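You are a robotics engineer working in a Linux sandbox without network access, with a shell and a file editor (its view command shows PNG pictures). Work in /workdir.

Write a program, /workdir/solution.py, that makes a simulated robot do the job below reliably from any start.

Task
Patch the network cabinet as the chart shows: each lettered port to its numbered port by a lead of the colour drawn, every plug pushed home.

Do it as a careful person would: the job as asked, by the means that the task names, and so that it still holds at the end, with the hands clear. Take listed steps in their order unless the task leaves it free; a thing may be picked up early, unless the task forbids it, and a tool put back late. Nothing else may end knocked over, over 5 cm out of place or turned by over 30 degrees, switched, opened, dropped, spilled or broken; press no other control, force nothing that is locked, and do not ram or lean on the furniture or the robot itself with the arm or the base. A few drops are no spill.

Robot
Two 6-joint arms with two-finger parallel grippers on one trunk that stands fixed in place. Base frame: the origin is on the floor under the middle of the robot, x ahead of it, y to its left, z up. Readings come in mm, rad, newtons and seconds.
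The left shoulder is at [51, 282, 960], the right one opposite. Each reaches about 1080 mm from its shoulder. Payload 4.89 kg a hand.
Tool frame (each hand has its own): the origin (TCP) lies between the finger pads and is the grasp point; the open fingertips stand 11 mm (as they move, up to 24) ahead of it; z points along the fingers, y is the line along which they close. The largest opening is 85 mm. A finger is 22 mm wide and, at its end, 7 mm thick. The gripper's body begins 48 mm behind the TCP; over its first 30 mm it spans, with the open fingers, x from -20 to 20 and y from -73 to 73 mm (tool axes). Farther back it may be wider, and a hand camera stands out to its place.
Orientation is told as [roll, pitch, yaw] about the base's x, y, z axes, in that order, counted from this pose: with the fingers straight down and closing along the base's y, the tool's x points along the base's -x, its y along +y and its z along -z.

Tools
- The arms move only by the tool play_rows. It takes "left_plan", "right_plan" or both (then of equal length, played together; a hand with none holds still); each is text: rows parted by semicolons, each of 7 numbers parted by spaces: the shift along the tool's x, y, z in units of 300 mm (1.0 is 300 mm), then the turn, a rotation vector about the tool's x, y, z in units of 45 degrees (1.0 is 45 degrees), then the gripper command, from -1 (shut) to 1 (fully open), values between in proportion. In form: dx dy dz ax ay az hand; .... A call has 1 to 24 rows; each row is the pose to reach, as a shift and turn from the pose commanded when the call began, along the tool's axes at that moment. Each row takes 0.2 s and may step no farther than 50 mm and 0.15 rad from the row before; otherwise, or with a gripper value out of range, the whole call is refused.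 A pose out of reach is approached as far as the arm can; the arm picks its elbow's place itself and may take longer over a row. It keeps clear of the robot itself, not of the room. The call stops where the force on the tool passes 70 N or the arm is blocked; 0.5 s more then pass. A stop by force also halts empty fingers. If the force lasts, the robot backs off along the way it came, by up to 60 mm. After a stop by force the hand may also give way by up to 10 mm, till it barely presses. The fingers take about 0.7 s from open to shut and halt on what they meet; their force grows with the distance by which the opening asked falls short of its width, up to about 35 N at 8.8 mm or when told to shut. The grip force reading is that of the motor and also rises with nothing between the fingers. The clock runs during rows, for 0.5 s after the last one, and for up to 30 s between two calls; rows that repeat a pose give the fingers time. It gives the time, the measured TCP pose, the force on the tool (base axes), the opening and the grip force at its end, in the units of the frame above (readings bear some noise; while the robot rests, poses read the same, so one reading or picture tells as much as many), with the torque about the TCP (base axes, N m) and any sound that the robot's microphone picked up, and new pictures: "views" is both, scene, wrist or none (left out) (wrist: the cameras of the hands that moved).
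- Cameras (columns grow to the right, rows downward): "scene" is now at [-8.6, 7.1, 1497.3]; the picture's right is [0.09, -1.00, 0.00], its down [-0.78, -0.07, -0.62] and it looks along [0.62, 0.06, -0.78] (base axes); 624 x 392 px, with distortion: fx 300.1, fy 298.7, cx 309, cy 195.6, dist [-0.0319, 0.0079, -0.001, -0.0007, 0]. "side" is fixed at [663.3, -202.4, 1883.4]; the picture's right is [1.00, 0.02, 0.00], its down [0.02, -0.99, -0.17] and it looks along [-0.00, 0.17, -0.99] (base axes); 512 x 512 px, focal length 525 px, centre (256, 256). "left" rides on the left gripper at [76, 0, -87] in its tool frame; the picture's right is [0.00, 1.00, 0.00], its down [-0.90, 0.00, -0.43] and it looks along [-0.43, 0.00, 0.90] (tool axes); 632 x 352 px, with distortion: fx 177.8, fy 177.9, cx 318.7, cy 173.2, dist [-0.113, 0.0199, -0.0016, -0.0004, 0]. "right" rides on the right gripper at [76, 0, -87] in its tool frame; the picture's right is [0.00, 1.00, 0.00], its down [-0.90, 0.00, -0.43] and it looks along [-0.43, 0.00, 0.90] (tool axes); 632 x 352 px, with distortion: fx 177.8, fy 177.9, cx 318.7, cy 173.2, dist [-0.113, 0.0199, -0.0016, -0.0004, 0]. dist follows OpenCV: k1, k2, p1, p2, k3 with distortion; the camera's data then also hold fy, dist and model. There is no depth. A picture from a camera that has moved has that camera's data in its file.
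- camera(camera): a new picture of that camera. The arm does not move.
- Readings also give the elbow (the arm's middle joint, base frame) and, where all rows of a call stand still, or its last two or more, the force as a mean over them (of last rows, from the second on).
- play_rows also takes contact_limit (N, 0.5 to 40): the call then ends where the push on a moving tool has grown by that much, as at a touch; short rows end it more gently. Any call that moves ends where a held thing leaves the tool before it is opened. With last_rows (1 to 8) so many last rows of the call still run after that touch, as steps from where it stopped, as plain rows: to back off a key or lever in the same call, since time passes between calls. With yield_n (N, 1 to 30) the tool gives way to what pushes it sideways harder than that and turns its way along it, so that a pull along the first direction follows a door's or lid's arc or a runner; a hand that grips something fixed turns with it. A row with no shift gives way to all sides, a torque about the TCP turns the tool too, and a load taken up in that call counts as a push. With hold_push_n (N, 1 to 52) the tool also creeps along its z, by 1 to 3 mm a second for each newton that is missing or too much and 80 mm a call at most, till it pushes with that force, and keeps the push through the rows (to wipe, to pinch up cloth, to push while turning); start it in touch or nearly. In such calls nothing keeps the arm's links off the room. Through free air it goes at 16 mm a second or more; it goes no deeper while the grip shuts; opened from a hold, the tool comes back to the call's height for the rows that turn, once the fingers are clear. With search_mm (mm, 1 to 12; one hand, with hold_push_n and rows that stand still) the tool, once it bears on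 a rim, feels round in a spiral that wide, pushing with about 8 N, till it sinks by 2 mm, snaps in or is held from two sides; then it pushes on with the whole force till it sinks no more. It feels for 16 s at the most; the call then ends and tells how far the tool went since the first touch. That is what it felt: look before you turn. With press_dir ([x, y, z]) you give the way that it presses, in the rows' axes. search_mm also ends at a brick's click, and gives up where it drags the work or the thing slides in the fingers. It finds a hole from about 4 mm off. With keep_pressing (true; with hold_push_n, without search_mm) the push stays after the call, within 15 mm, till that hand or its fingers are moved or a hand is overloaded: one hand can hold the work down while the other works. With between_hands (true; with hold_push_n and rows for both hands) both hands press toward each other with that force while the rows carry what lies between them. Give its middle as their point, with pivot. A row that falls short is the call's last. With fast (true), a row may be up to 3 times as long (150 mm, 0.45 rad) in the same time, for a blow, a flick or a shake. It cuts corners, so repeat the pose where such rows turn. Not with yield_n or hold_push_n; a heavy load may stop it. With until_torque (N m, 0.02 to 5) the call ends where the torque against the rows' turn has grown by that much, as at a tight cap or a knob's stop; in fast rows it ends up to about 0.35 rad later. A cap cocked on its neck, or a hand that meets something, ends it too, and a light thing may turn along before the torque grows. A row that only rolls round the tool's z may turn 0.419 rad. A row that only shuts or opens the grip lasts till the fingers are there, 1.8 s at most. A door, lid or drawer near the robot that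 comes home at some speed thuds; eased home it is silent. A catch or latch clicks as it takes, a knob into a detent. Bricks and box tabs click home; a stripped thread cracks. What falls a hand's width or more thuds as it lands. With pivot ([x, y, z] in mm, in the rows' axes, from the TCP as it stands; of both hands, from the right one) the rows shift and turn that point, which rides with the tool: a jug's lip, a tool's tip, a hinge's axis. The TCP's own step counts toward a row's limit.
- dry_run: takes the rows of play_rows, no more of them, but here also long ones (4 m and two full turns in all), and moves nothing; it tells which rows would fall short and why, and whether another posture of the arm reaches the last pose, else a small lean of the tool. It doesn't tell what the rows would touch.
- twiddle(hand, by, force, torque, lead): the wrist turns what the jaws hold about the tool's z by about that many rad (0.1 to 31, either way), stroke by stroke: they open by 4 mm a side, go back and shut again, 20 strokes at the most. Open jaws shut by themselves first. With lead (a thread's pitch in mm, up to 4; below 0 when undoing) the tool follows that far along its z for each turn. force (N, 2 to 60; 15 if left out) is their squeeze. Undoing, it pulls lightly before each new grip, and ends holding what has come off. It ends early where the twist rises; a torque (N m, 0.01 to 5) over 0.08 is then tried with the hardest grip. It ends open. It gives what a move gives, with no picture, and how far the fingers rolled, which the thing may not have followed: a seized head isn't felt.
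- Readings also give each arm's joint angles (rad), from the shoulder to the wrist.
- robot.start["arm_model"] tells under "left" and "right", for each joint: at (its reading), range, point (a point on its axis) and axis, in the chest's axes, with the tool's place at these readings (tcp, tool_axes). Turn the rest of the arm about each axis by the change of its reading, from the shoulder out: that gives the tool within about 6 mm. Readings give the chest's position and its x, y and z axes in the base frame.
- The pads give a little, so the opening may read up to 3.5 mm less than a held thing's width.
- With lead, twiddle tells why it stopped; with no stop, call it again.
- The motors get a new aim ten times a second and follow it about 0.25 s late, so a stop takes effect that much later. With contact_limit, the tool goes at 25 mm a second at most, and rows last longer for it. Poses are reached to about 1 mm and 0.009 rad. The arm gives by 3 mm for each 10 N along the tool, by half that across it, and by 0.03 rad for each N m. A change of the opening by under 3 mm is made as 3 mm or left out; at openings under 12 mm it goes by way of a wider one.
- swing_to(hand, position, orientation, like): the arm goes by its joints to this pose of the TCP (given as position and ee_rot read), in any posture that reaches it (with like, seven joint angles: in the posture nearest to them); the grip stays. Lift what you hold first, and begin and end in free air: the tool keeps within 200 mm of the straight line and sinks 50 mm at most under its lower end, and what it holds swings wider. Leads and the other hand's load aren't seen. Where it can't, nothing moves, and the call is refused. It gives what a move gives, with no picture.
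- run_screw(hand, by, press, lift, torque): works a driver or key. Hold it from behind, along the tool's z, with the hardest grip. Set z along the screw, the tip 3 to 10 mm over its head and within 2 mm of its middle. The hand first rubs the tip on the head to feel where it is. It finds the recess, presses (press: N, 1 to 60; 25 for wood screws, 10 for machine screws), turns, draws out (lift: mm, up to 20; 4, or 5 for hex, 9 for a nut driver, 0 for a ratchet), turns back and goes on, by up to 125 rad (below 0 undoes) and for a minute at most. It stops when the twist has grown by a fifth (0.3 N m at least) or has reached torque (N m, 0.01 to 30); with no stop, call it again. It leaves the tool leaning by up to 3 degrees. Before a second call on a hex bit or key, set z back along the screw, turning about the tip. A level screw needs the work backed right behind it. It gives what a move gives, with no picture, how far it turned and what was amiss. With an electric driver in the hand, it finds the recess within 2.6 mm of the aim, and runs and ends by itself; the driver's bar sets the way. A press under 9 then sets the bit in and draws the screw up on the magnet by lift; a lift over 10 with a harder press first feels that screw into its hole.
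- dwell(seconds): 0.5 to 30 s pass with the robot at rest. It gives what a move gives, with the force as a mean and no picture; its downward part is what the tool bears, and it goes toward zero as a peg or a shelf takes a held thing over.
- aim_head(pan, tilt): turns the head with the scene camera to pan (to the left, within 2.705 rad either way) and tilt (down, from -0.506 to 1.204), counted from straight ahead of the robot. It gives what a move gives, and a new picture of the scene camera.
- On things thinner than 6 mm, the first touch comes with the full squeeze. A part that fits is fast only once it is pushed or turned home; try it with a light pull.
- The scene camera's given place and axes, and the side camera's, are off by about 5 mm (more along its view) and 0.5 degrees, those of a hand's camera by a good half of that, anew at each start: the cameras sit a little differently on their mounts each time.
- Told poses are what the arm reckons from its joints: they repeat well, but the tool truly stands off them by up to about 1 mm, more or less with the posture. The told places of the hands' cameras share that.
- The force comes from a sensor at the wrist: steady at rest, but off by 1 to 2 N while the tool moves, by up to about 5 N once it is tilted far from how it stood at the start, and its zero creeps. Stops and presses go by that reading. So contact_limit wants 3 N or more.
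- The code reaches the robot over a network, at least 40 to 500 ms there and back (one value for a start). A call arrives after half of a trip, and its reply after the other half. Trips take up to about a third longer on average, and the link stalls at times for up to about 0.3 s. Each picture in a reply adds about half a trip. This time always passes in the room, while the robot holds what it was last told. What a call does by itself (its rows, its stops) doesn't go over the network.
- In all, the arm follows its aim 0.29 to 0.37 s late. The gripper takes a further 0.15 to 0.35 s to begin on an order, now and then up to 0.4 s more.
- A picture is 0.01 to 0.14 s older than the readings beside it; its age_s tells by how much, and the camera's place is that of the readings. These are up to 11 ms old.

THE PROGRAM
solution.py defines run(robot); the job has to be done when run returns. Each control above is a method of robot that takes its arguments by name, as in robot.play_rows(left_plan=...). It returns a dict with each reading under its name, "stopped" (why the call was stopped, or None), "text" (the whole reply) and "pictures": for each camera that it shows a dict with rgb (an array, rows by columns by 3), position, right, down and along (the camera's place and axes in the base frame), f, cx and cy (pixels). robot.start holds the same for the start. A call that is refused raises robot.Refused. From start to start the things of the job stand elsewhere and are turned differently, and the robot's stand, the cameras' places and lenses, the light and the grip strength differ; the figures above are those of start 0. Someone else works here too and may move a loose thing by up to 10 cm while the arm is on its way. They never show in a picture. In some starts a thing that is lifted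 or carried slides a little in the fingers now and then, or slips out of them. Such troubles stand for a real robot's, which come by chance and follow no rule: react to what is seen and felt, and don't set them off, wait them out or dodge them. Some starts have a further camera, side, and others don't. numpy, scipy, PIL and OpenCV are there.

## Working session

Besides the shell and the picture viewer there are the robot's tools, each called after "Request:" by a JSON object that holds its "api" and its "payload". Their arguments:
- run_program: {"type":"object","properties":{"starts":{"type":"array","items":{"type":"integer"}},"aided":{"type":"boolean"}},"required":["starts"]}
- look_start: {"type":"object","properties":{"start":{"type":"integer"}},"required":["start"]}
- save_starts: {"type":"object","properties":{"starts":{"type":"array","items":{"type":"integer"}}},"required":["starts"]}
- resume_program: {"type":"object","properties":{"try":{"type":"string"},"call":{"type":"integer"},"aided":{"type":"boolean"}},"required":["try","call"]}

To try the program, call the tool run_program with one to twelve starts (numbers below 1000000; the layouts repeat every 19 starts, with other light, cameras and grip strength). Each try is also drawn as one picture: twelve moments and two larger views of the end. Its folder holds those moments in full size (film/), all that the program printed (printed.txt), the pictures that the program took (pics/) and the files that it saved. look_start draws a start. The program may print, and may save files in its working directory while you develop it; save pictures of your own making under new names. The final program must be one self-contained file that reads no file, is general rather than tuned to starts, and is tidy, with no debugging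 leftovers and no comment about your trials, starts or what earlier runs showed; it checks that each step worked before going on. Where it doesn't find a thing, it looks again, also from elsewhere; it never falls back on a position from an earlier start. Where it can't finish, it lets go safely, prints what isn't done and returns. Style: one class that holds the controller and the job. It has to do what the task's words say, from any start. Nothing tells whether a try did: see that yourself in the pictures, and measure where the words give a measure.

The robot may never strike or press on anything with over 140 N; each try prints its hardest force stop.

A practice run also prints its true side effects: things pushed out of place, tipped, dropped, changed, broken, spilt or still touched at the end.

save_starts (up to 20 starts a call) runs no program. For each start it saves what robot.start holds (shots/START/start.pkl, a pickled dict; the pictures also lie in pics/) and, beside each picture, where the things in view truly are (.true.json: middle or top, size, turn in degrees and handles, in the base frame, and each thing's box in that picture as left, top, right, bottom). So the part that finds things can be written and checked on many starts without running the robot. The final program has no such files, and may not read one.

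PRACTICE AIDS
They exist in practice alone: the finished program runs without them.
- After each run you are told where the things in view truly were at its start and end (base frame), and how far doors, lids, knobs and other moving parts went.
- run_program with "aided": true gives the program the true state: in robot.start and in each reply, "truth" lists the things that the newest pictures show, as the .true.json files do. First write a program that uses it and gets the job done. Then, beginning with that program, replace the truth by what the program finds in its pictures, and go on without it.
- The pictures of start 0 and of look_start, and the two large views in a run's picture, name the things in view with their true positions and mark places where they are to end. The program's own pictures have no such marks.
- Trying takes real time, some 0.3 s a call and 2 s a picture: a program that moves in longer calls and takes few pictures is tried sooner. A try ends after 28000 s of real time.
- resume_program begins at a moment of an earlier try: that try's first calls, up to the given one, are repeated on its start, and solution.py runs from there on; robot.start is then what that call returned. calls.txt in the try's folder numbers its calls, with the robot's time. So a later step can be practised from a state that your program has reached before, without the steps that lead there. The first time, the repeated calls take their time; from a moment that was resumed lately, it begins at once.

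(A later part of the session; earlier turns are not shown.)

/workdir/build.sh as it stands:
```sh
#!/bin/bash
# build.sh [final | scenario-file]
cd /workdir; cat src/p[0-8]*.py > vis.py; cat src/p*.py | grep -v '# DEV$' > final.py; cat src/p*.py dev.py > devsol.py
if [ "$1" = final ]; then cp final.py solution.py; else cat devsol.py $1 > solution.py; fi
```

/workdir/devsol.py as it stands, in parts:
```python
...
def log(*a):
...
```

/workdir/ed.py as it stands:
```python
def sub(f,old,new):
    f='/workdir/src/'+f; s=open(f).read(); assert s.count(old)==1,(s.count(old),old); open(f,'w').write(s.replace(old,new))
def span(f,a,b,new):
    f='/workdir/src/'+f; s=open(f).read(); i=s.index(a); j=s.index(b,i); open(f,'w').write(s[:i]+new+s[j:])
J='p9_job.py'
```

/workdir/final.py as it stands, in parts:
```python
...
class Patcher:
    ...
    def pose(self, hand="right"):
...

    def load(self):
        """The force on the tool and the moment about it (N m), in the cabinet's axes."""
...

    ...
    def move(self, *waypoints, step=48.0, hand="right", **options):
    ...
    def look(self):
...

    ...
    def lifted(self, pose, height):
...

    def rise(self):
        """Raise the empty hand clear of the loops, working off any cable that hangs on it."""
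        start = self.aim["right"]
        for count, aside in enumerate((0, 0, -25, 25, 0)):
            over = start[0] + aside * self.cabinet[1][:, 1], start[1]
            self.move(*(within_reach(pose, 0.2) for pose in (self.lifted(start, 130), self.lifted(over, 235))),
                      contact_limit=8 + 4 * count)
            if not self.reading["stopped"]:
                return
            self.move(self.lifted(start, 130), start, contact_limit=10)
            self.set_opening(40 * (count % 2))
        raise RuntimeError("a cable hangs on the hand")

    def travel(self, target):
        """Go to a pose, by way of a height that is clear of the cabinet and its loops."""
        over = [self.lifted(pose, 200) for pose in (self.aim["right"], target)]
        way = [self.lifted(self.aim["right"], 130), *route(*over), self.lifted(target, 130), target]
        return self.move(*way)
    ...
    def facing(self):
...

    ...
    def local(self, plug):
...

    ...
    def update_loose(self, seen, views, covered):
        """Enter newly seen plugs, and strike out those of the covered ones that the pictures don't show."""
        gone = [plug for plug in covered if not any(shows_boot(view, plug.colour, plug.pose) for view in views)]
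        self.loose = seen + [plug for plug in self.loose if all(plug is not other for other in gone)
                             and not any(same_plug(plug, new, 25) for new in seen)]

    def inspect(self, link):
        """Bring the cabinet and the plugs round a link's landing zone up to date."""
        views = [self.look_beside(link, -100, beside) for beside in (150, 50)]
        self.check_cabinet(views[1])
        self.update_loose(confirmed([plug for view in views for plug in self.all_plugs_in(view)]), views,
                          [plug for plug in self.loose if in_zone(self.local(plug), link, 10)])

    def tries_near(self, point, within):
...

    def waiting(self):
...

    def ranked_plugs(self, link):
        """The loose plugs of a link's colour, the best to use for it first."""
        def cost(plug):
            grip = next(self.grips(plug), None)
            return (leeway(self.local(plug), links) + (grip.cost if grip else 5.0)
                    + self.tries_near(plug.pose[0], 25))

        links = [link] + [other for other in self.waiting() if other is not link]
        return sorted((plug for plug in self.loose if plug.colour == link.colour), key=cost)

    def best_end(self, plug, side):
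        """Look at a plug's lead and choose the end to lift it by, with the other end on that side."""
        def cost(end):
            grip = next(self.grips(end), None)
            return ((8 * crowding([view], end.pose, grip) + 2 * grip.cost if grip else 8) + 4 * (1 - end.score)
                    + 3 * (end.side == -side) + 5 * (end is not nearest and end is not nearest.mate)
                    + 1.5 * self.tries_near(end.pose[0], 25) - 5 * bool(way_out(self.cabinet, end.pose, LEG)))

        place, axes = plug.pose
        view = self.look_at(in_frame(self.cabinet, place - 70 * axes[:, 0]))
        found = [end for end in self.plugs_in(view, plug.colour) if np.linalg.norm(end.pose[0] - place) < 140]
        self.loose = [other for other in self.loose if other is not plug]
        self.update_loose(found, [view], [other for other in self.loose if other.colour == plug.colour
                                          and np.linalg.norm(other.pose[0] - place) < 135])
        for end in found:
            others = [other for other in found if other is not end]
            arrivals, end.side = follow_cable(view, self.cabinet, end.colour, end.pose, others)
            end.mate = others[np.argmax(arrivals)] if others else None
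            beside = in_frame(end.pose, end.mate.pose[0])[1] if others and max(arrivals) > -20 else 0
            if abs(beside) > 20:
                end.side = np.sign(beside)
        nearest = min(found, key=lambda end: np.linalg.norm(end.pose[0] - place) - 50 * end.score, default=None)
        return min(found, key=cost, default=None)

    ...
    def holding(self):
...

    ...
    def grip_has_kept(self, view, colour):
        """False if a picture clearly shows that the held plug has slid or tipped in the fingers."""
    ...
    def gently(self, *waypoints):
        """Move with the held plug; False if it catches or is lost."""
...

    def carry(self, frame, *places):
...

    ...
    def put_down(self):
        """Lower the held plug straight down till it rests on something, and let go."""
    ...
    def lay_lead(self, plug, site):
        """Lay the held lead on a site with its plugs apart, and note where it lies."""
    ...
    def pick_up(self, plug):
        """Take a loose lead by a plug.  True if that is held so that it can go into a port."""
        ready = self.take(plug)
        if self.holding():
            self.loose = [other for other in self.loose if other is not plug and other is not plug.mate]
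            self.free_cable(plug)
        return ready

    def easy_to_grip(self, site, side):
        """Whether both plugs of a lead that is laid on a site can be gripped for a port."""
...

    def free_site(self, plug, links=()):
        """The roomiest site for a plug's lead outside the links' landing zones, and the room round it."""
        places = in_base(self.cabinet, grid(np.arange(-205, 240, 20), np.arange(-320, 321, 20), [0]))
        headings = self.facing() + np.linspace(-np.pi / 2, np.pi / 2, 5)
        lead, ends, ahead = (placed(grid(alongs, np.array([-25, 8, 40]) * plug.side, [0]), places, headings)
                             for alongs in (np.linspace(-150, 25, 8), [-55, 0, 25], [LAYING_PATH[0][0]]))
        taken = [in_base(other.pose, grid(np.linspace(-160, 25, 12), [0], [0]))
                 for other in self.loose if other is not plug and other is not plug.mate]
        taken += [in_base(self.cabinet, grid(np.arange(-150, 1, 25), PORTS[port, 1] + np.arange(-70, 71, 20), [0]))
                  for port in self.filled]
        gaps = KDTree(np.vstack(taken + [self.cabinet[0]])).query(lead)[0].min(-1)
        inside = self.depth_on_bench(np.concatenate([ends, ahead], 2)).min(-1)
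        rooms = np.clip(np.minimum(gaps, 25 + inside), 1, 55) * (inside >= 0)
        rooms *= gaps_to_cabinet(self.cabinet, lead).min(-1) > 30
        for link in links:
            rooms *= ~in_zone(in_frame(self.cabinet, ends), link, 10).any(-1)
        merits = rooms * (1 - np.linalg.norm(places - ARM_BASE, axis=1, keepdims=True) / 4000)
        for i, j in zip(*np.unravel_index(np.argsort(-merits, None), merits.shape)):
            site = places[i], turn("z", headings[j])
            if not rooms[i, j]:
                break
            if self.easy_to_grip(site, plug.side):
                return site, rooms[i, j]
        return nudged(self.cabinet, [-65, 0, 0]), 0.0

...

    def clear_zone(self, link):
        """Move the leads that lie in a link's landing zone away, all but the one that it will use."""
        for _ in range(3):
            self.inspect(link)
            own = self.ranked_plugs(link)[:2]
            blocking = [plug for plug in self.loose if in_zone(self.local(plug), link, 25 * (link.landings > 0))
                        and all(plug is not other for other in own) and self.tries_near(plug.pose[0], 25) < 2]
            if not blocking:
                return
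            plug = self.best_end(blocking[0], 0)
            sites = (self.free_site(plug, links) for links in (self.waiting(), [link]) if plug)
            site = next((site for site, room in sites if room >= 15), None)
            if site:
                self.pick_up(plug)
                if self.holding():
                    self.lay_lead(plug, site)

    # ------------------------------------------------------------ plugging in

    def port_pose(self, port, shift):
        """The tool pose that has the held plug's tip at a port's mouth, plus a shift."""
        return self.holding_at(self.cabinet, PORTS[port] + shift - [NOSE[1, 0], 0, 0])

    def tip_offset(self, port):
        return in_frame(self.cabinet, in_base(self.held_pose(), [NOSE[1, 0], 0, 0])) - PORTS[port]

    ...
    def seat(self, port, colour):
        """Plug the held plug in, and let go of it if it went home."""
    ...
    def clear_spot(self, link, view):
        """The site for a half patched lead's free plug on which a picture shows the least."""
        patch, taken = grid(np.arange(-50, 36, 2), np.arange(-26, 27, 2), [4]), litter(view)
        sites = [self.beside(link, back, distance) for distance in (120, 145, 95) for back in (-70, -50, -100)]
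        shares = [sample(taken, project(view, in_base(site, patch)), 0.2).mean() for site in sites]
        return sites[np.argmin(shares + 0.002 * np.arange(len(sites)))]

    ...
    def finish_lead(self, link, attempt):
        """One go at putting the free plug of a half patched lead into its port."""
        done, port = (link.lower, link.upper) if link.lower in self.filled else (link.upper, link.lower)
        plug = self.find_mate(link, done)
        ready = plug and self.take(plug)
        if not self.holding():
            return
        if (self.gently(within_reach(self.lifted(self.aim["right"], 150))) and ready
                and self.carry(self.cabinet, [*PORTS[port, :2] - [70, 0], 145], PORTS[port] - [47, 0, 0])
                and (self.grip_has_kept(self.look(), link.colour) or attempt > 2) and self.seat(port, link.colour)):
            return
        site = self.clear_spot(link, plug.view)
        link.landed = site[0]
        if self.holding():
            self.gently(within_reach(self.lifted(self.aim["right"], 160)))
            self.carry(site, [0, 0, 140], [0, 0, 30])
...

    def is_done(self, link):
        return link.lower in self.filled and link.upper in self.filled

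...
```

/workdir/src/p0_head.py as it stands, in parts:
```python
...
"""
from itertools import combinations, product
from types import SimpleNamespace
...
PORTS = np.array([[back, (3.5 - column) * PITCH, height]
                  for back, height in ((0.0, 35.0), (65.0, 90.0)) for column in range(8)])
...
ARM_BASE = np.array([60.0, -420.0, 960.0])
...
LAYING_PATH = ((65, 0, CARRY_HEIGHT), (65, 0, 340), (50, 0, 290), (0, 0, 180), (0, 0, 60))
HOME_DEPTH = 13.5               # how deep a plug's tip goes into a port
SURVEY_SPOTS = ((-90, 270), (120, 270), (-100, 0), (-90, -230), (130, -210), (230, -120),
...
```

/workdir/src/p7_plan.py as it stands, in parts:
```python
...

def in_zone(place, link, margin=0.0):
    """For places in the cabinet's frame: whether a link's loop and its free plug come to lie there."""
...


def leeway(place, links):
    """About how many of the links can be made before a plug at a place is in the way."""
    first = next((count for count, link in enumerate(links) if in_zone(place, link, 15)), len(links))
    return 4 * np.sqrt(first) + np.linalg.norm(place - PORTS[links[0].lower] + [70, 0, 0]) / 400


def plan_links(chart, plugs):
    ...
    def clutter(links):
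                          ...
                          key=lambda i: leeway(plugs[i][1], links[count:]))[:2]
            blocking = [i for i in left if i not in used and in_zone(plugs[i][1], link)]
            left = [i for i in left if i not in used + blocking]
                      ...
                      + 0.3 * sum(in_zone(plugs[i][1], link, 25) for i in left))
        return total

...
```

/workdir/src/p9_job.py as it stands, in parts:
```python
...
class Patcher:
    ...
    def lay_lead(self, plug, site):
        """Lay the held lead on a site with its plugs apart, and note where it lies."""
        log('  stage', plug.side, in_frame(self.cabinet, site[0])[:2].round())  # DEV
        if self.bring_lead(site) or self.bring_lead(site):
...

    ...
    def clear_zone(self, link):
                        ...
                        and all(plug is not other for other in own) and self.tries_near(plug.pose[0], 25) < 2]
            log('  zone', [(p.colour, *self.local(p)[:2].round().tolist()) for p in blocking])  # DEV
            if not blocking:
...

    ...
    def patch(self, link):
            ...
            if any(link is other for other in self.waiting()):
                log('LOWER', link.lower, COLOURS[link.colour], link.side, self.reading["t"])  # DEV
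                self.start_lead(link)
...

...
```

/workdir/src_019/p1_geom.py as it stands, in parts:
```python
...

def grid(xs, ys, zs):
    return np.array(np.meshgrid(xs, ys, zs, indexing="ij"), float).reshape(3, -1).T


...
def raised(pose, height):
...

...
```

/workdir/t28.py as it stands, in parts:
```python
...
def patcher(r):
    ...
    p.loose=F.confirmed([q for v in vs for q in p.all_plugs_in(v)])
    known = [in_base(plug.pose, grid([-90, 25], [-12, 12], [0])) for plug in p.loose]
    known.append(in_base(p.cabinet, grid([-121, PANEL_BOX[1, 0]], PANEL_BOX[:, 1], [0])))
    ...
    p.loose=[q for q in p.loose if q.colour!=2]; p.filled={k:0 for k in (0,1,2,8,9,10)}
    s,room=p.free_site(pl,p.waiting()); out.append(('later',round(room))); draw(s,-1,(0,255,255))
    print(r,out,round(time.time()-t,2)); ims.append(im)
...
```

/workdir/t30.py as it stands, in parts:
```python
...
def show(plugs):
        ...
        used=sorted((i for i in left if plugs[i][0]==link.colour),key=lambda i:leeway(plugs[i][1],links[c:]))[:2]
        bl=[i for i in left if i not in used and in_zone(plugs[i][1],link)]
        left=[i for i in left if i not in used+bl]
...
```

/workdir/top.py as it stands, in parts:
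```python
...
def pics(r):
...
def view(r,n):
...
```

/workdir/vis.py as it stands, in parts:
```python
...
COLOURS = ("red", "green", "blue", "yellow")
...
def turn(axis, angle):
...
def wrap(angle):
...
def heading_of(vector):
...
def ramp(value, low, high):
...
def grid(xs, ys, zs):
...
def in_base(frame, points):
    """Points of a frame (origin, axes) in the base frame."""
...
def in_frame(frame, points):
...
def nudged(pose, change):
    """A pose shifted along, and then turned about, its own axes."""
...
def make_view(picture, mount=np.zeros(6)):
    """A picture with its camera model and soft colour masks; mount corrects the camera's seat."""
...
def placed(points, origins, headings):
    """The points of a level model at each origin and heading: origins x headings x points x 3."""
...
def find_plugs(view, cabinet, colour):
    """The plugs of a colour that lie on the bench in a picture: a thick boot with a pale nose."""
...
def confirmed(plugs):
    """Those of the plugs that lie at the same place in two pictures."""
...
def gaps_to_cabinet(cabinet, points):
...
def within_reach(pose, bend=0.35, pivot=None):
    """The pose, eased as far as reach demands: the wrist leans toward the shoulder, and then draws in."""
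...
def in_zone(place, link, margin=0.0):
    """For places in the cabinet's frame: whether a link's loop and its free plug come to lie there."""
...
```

```bash
cd /workdir && python3 - <<'EOF'
from ed import *
span(J,"    def free_site(","    def clear_zone(",'''    def rooms_at(self, places, headings, plug, links):
        """The room that a plug's lead would have at each place and heading; 0 where it can't lie.

        Cable may cross cable if need be, but all plugs have to stay clear.
        """
        def gaps(points, taken):
            return KDTree(np.vstack(taken + loops + [self.cabinet[0]])).query(points)[0].min(-1)

        cable, ends, sweep = (placed(grid(alongs, np.linspace(-25, 40, 4) * plug.side, [0]), places, headings)
                              for alongs in (np.arange(-150, -30, 15), [-20, 0, 25], [-55, LAYING_PATH[0][0]]))
        others = [other.pose for other in self.loose if other is not plug and other is not plug.mate]
        leads = [in_base(pose, grid(np.arange(-160, 26, 10), [0], [0])) for pose in others]
        loops = [in_base(self.cabinet, grid(np.arange(-140, 1, 20), PORTS[port, 1] + np.arange(-60, 61, 20), [0]))
                 for port in self.filled]
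        inside = -(sweep[..., :2] @ self.bench[:, :2].T + self.bench[:, 2]).max((-2, -1))
        rooms = np.min([gaps(ends, leads) - 10, gaps(cable, [lead[-5:] for lead in leads]) - 10,
                        0.7 * gaps(cable, leads) + ENOUGH_ROOM, inside + 25], 0)
        rooms = np.clip(rooms, 1, 50) * (inside >= 0) * (gaps_to_cabinet(self.cabinet, cable).min(-1) > 30)
        for link in links:
            rooms *= ~in_zone(in_frame(self.cabinet, ends), link).any(-1)
        return rooms

    def free_site(self, plug, links=()):
        """The roomiest site for a plug's lead outside the links' landing zones, and the room on it."""
        places = in_base(self.cabinet, grid(np.arange(-200, 140, 15), np.arange(-315, 316, 15), [0]))
        headings = self.facing() + np.linspace(-np.pi / 2, np.pi / 2, 5)
        rooms = self.rooms_at(places, headings, plug, links)
        merits = rooms * (1 - np.linalg.norm(places - ARM_BASE, axis=1, keepdims=True) / 4000)
        for i, j in sorted(np.argwhere(rooms), key=lambda index: -merits[tuple(index)]):
            site = places[i], turn("z", headings[j])
            if self.easy_to_grip(site, plug.side):
                return site, rooms[i, j]
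        return nudged(self.cabinet, [-65, 0, 0]), 0.0

    def parking_site(self, plug, link):
        """A site where a plug's lead is out of the way till its turn comes, or at least for one link; or None."""
        later = [other for other in self.waiting() if other is not link]
        before = list(takewhile(lambda other: other.colour != plug.colour, later))
        sites = (self.free_site(plug, [link] + links) for links in (before, []))
        return next((site for site, room in sites if room >= ENOUGH_ROOM), None)

''')
span(J,"            sites = (self.free_site(plug, links) for links in (self.waiting(), [link]) if plug)","            if site:",'''            site = plug and self.parking_site(plug, link)
''')
sub(J,"grid([-90, 25], [-12, 12], [0])","grid([-100, 25], [0], [0])")
sub('p0_head.py',"from itertools import combinations, product","from itertools import combinations, product, takewhile")
sub('p0_head.py',"HOME_DEPTH = 13.5 ","ENOUGH_ROOM = 15.0              # round a lead that is laid aside\nHOME_DEPTH = 13.5 ")
EOF
./build.sh; sed -i 's/grid(\[-90, 25\], \[-12, 12\]/grid([-100, 25], [0]/; s/p.free_site(pl,p.waiting())/p.free_site(pl,list(takewhile(lambda l:l.colour!=3,p.waiting())))/' t28.py; python3 t28.py 019_76 019_89 019_77 019_85 019_91 019_94
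```

```text
019_76 [('stage', 40), ('park', 6), ('park1', 6), ('later', 6)] 0.44
019_89 [('stage', 30), ('park', 4), ('park1', 4), ('later', 38)] 0.44
019_77 [('stage', 40), ('park', 9), ('park1', 9), ('later', 29)] 0.46
019_85 [('stage', 42), ('park', 1), ('park1', 18), ('later', 25)] 0.53
019_91 [('stage', 23), ('park', 8), ('park1', 8), ('later', 10)] 0.52
019_94 [('stage', 46), ('park', 1), ('park1', 6), ('later', 25)] 0.53
```

View /tmp/m.png

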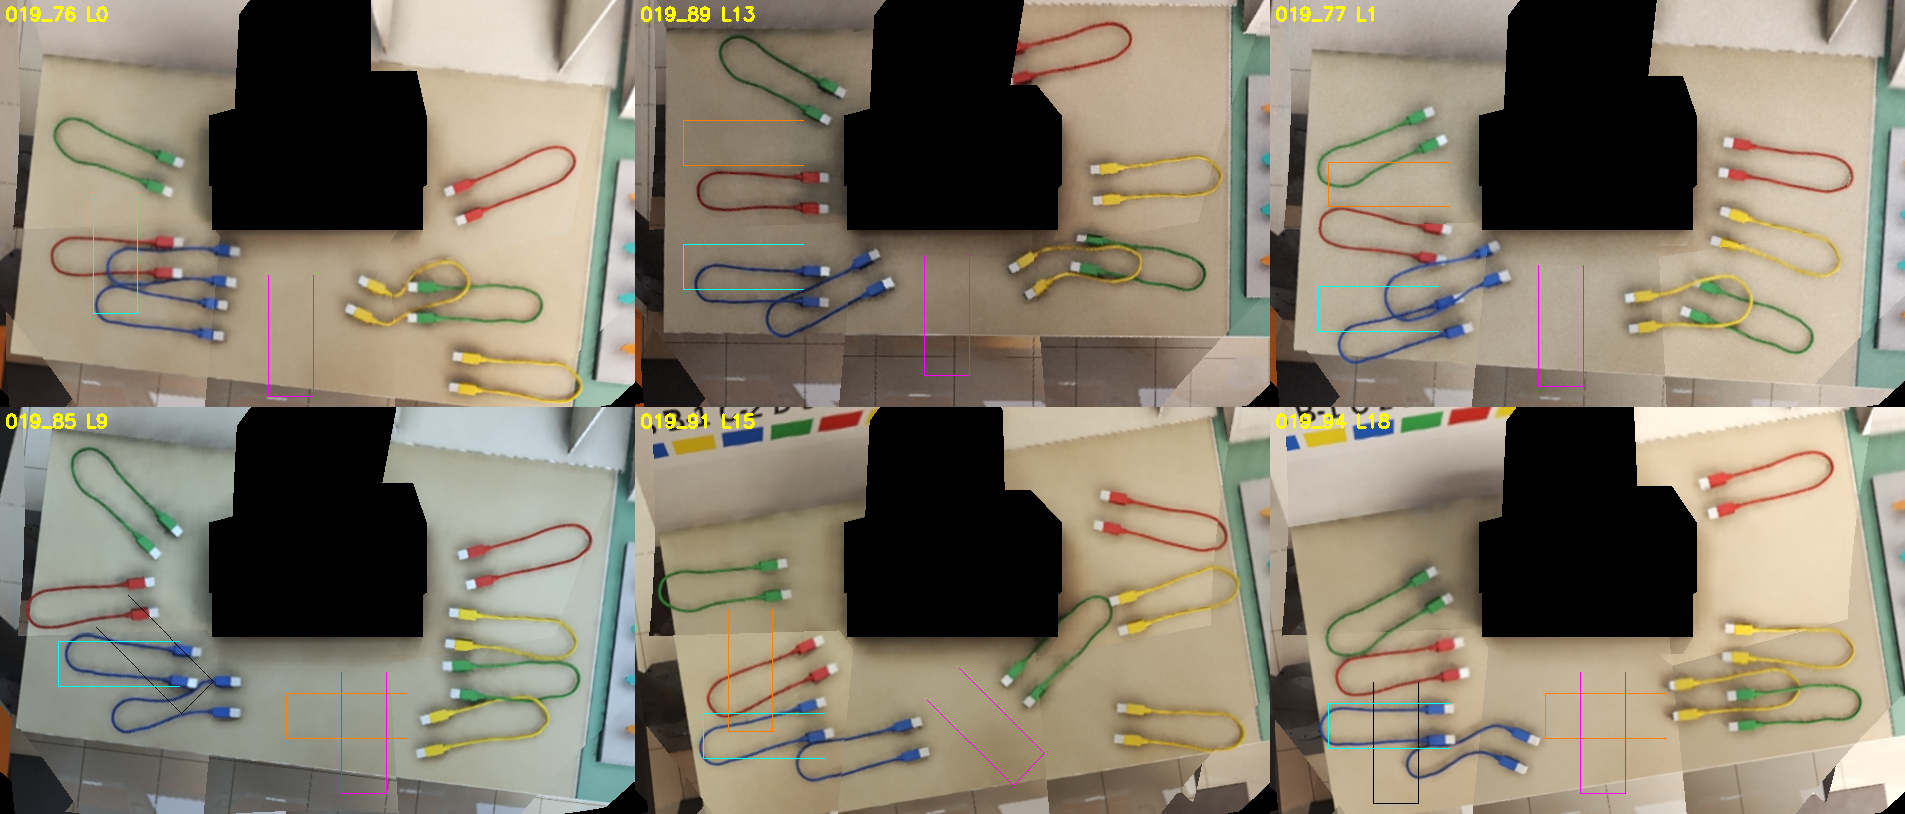

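```bash
cd /workdir && python3 - <<'EOF'
from ed import *
span('p7_plan.py','def in_zone(','def leeway(','''def zone_depth(places, link):
    """How deep places of the cabinet's frame lie in the zone where a link's loop and free plug come to lie."""
    beside = (places[..., 1] - PORTS[link.lower, 1]) * link.side
    return np.min([places[..., 0] + 135, 15 - places[..., 0], beside + 45, 150 - beside], 0)


''')
sub('p7_plan.py',"if in_zone(place, link, 15))","if zone_depth(place, link) > -15)")
span('p7_plan.py',"            blocking = [i for i in left if i not in used","        return total",'''            depths = {i: zone_depth(plugs[i][1], link) for i in left if i not in used}
            left = [i for i in depths if depths[i] < 0]
            total += sum(ramp(depth, -25, 30) ** 2 for depth in depths.values()) * (1 + 8 / (1 + count ** 2 / 3))
            total += 0.2 * (link.side > 0)
''')
sub(J,"if in_zone(self.local(plug), link, 10)]","if zone_depth(self.local(plug), link) > -10]")
sub(J,"rooms *= ~in_zone(in_frame(self.cabinet, ends), link).any(-1)","rooms *= zone_depth(in_frame(self.cabinet, ends), link).max(-1) < 0")
sub(J,"if in_zone(self.local(plug), link, 25 * (link.landings > 0))","if zone_depth(self.local(plug), link) > -25 * bool(link.landings)")
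EOF
./build.sh; sed -i 's/in_zone(plugs\[i\]\[1\],link)/zone_depth(plugs[i][1],link)>0/' t30.py; time python3 t30.py; ls shots/12 shots/12/pics; python3 -c "
import json;d=json.load(open('/workdir/shots/12/pics/'+sorted(f for f in __import__('os').listdir('/workdir/shots/12/pics') if 'scene' in f and 'true' in f)[0]));print(str(d)[:1500])"
```

```text
0  0-(b -78,-38)(b -36,-32) 1- 2- 3- 4- 5- 6- 7-
1  7+ 6+ 5+ 4+ 3+(b -76,121)(b -36,136) 2+ 1+ 0+
2  1- 2- 3- 4- 5- 0+ 6- 7-
3  1- 2- 0+ 3- 4- 5- 6-(y -19,138) 7-
4  1- 2- 0+ 3- 4- 5- 6- 7-
5  1- 2- 3- 4- 5- 0+ 6- 7-
6  1- 2- 0+ 3- 4- 5- 6- 7-
7  2+ 1+ 0+ 3- 4- 5- 6- 7-
8  3- 4- 2+ 1+ 0+ 5- 6- 7-
9  1- 2- 3- 0+ 4- 5- 6- 7-
10  0- 1- 2- 3- 4- 5- 6-(y -29,145) 7-
11  1- 2- 3- 4- 0+ 5- 6- 7-
13  1- 2-(y -50,148) 0+ 3- 4- 5- 6- 7-
14  1- 2- 0+ 3- 4- 5- 6- 7-
15  4- 5- 6- 7- 3+(b -131,55) 2+ 1+ 0+
16  1- 2- 3- 4- 5- 0+ 6- 7-
18  0- 1- 2- 3- 4- 5- 6-(y 11,150)(y -35,148) 7-
shots/12:
pics
start.pkl

shots/12/pics:
000_left.json
000_left.png
000_left.true.json
000_right.json
000_right.png
000_right.true.json
000_scene.json
000_scene.png
000_scene.true.json
000_side.json
000_side.png
000_side.true.json
{'time_s': 0.0, 'things': [{'name': 'blue patch lead', 'centre': [433.0, -24.0, 745.0], 'corners': [[487.0, -84.0, 748.0], [510.0, -46.0, 748.0], [391.0, 24.0, 744.0], [372.0, -7.0, 744.0]], 'top_z': 748.0, 'box': [309, 224, 351, 269]}, {'name': 'blue plug', 'centre': [505.0, -95.0, 748.0], 'size': [14.0, 12.0, 48.0], 'yaw': -122.0, 'tilt': 90, 'foot_top_z': [742.0, 754.0], 'box': [350, 219, 361, 233]}, {'name': 'blue plug', 'centre': [529.0, -58.0, 748.0], 'size': [14.0, 12.0, 48.0], 'yaw': -122.0, 'tilt': 90, 'foot_top_z': [742.0, 754.0], 'box': [336, 212, 348, 225]}, {'name': 'yellow patch lead', 'centre': [787.0, -283.0, 745.0],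 'corners': [[834.0, -319.0, 744.0], [756.0, -209.0, 748.0], [723.0, -238.0, 748.0], [808.0, -339.0, 744.0]], 'top_z': 748.0, 'box': [388, 151, 425, 173]}, {'name': 'yellow plug', 'centre': [708.0, -222.0, 748.0], 'size': [14.0, 12.0, 48.0], 'yaw': 42.0, 'tilt': 90, 'foot_top_z': [742.0, 754.0], 'box': [387, 172, 398, 181]}, {'name': 'yellow plug', 'centre': [741.0, -192.0, 748.0], 'size': [14.0, 12.0, 48.0], 'yaw': 42.0, 'tilt': 90, 'foot_top_z': [742.0, 754.0], 'box': [377, 164, 388, 174]}, {'name': 'blue patch lead', 'centre': [526.0, 72.0, 751.0], 'corners': [[589.0, 24.0, 748.0], [517.0, 129.0, 754.0], [475.0, 103.0, 759.0], [553.0, -1.0, 748.0]], 'top_z': 759.0, 'box': [274, 201, 322, 230]}, {'name': 'blue plug', 'centre': [565.0, -19.0, 748.0], 'size': [14.0, 12.0, 48.0], 'yaw': -145.0, 'tilt': 90, 'foot_top_z': [742.0, 754.0], 'box': [322, 
real	0m5.421s
user	0m5.455s
sys	0m0.041s
```

```bash
cd /workdir && python3 - <<'EOF'
from ed import *
sub(J,"""        known = [in_base(plug.pose, grid([-100, 25], [0], [0])) for plug in self.loose]
""","""        known = [in_base(plug.pose, grid([-130 if self.local(plug)[0] < 0 else -80, 25], [0], [0]))
                 for plug in self.loose]
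""")
span(J,"            if not blocking:\n","    # ------------------------------------------------------------ plugging in",'''            blocking.sort(key=lambda plug: -zone_depth(self.local(plug), link))
            plug = blocking and self.best_end(blocking[0], 0)
            site = plug and self.parking_site(plug, link)
            if not site:
                return
            log('PARK', COLOURS[plug.colour], in_frame(self.cabinet, site[0]).round(), self.reading["t"])  # DEV
            self.pick_up(plug)
            if self.holding():
                self.lay_lead(plug, site)

''')
sub(J,"log('  stage', plug.side, in_frame(self.cabinet, site[0])[:2].round())","log('  stage', plug.side, in_frame(self.cabinet, site[0])[:2].round(), round(wrap(heading_of(site[1][:, 0]) - self.facing()), 1))")
EOF
./build.sh; cat > t31.py <<'EOF'
# overexposure: survey detection with gain
from top import *; import final as F, importlib.util
import sys
src=''.join(open(f).read() for f in sorted(glob.glob('src_019/p[0-8]*.py'))); O={}; exec(src,O)
D=pickle.load(open('layouts.pkl','rb'))
for r,ns in (('019_79',(136,157,164,171,178,185,143)),):
    for n in ns:
        v,cab=view(r,n); c=0 if n<150 else 3
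        print(n,[(in_frame(cab,q.pose[0])[:2].round().tolist(),round(float(q.score),2)) for q in find_plugs(v,cab,c) if in_frame(cab,q.pose[0])[1]<-130])
for r,target in (('019_79',0),('019_79',245),('019_83',240),('019_83',270),('019_85',250),('019_94',250),('019_91',250)):
    d,L=pics(r); _,cab=view(r,5); m=pickle.load(open(d+'/cab.pkl','rb'))[1]; T=D[int(r[4:])%19][2]; vs=[]
    g=target and target/np.percentile(pic(L[7])['rgb'].min(2)[60:190,200:440],70) or 1
    for n in range(5,11):
        p=pic(L[n]); p['rgb']=np.clip(p['rgb']*float(g),0,255).astype(np.uint8); vs.append(make_view(p,m))
    res=[]
    for fp in (O['find_plugs'],find_plugs):
        A=[q for v in vs for c in range(4) for q in fp(v,cab,c)]
        good=lambda q:any(c==q.colour and np.linalg.norm(p[0]-q.pose[0])<9 and p[1][:,0]@q.pose[1][:,0]>.85 for c,p in T)
        C=confirmed(A); res.append(f'all {sum(map(good,A))}/{len(A)} conf {sum(map(good,C))}/{len(C)}')
    print(r,round(g,2),res)
EOF
python3 t31.py
```

```text
136 [([-47.0, -184.0], 0.72)]
157 [([-52.0, -225.0], 0.67)]
164 [([-53.0, -247.0], 0.53)]
171 [([-50.0, -227.0], 0.72)]
178 [([-49.0, -259.0], 0.53)]
185 [([-52.0, -228.0], 0.74)]
143 [([-45.0, -205.0], 0.77)]
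019_79 1 ['all 48/61 conf 15/15', 'all 48/74 conf 15/15']
019_79 1.21 ['all 42/53 conf 14/14', 'all 47/70 conf 15/15']
019_83 1.49 ['all 45/46 conf 15/15', 'all 54/64 conf 16/16']
019_83 1.68 ['all 13/14 conf 4/4', 'all 47/56 conf 16/16']
019_85 1.76 ['all 30/32 conf 9/9', 'all 49/60 conf 15/15']
019_94 1.67 ['all 38/54 conf 12/12', 'all 51/78 conf 15/15']
019_91 2.05 ['all 28/54 conf 10/10', 'all 50/85 conf 16/16']
```

```bash
cd /workdir && python3 - <<'EOF'
from ed import *
span(J,"        if (self.gently(within_reach(self.lifted(self.aim[\"right\"], 150))) and ready","    def is_done(",'''        start = self.aim["right"]
        free = self.gently(within_reach(self.lifted(start, 150)))
        if (free and ready and self.carry(self.cabinet, [*PORTS[port, :2] - [70, 0], 145], PORTS[port] - [47, 0, 0])
                and (self.grip_has_kept(self.look(), link.colour) or attempt > 2) and self.seat(port, link.colour)):
            return
        site = self.clear_spot(link, plug.view)
        link.landed = site[0]
        if not free:
            self.move(raised(start, 20), step=25, contact_limit=20)
        elif self.gently(within_reach(self.lifted(self.aim["right"], 160))):
            self.carry(site, [0, 0, 140])
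        self.carry(site, [0, 0, 30])
        self.put_down()

''')
sub(J,"for distance in (120, 145, 95)","for distance in (130, 155, 105)")
span(J,"        self.loose = seen + [plug for plug in self.loose if all(plug is not other for other in gone)","    def inspect(",'''        gone += [plug for plug, new in product(self.loose, seen)
                 if plug.colour == new.colour and np.linalg.norm(plug.pose[0] - new.pose[0]) < 18]
        self.loose = seen + without(self.loose, gone)

''')
sub('p1_geom.py','def grid(','''def without(things, unwanted):
    return [thing for thing in things if all(thing is not other for other in unwanted)]


def grid(''')
sub(J,"        self.loose = [other for other in self.loose if other is not plug]\n","        self.loose = without(self.loose, [plug])\n")
sub(J,"            self.loose = [other for other in self.loose if other is not plug and other is not plug.mate]\n","            self.loose = without(self.loose, [plug, plug.mate])\n")
sub(J,"[other.pose for other in self.loose if other is not plug and other is not plug.mate]","[other.pose for other in without(self.loose, [plug, plug.mate])]")
sub(J,"links = [link] + [other for other in self.waiting() if other is not link]","links = [link] + without(self.waiting(), [link])")
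sub(J,"""        later = [other for other in self.waiting() if other is not link]
        before = list(takewhile(lambda other: other.colour != plug.colour, later))
""","""        before = list(takewhile(lambda other: other.colour != plug.colour, without(self.waiting(), [link])))
""")
span(J,"            own = self.ranked_plugs(link)[:2]","            log('  zone'",'''            blocking = [plug for plug in without(self.loose, self.ranked_plugs(link)[:2])
                        if zone_depth(self.local(plug), link) > -25 * bool(link.landings)
                        and self.tries_near(plug.pose[0], 25) < 2]
''')
sub(J,"                log('LOWER', link.lower","                if self.reading['t'] > 3300: raise RuntimeError('dev time')  # DEV\n                log('LOWER', link.lower")
EOF
./build.sh; python3 -c "import devsol, final"; sed -i 's/grid(\[-100, 25\]/grid([-130 if p.local(plug)[0] < 0 else -80, 25]/' t28.py; python3 t28.py 019_76 019_91; cp -r src src_020; grep -n "in_zone\|self.sites" src/*
```

```text
019_76 [('stage', 40), ('park', 1), ('park1', 1), ('later', 3)] 0.58
019_91 [('stage', 23), ('park', 11), ('park1', 11), ('later', 20)] 0.56
```

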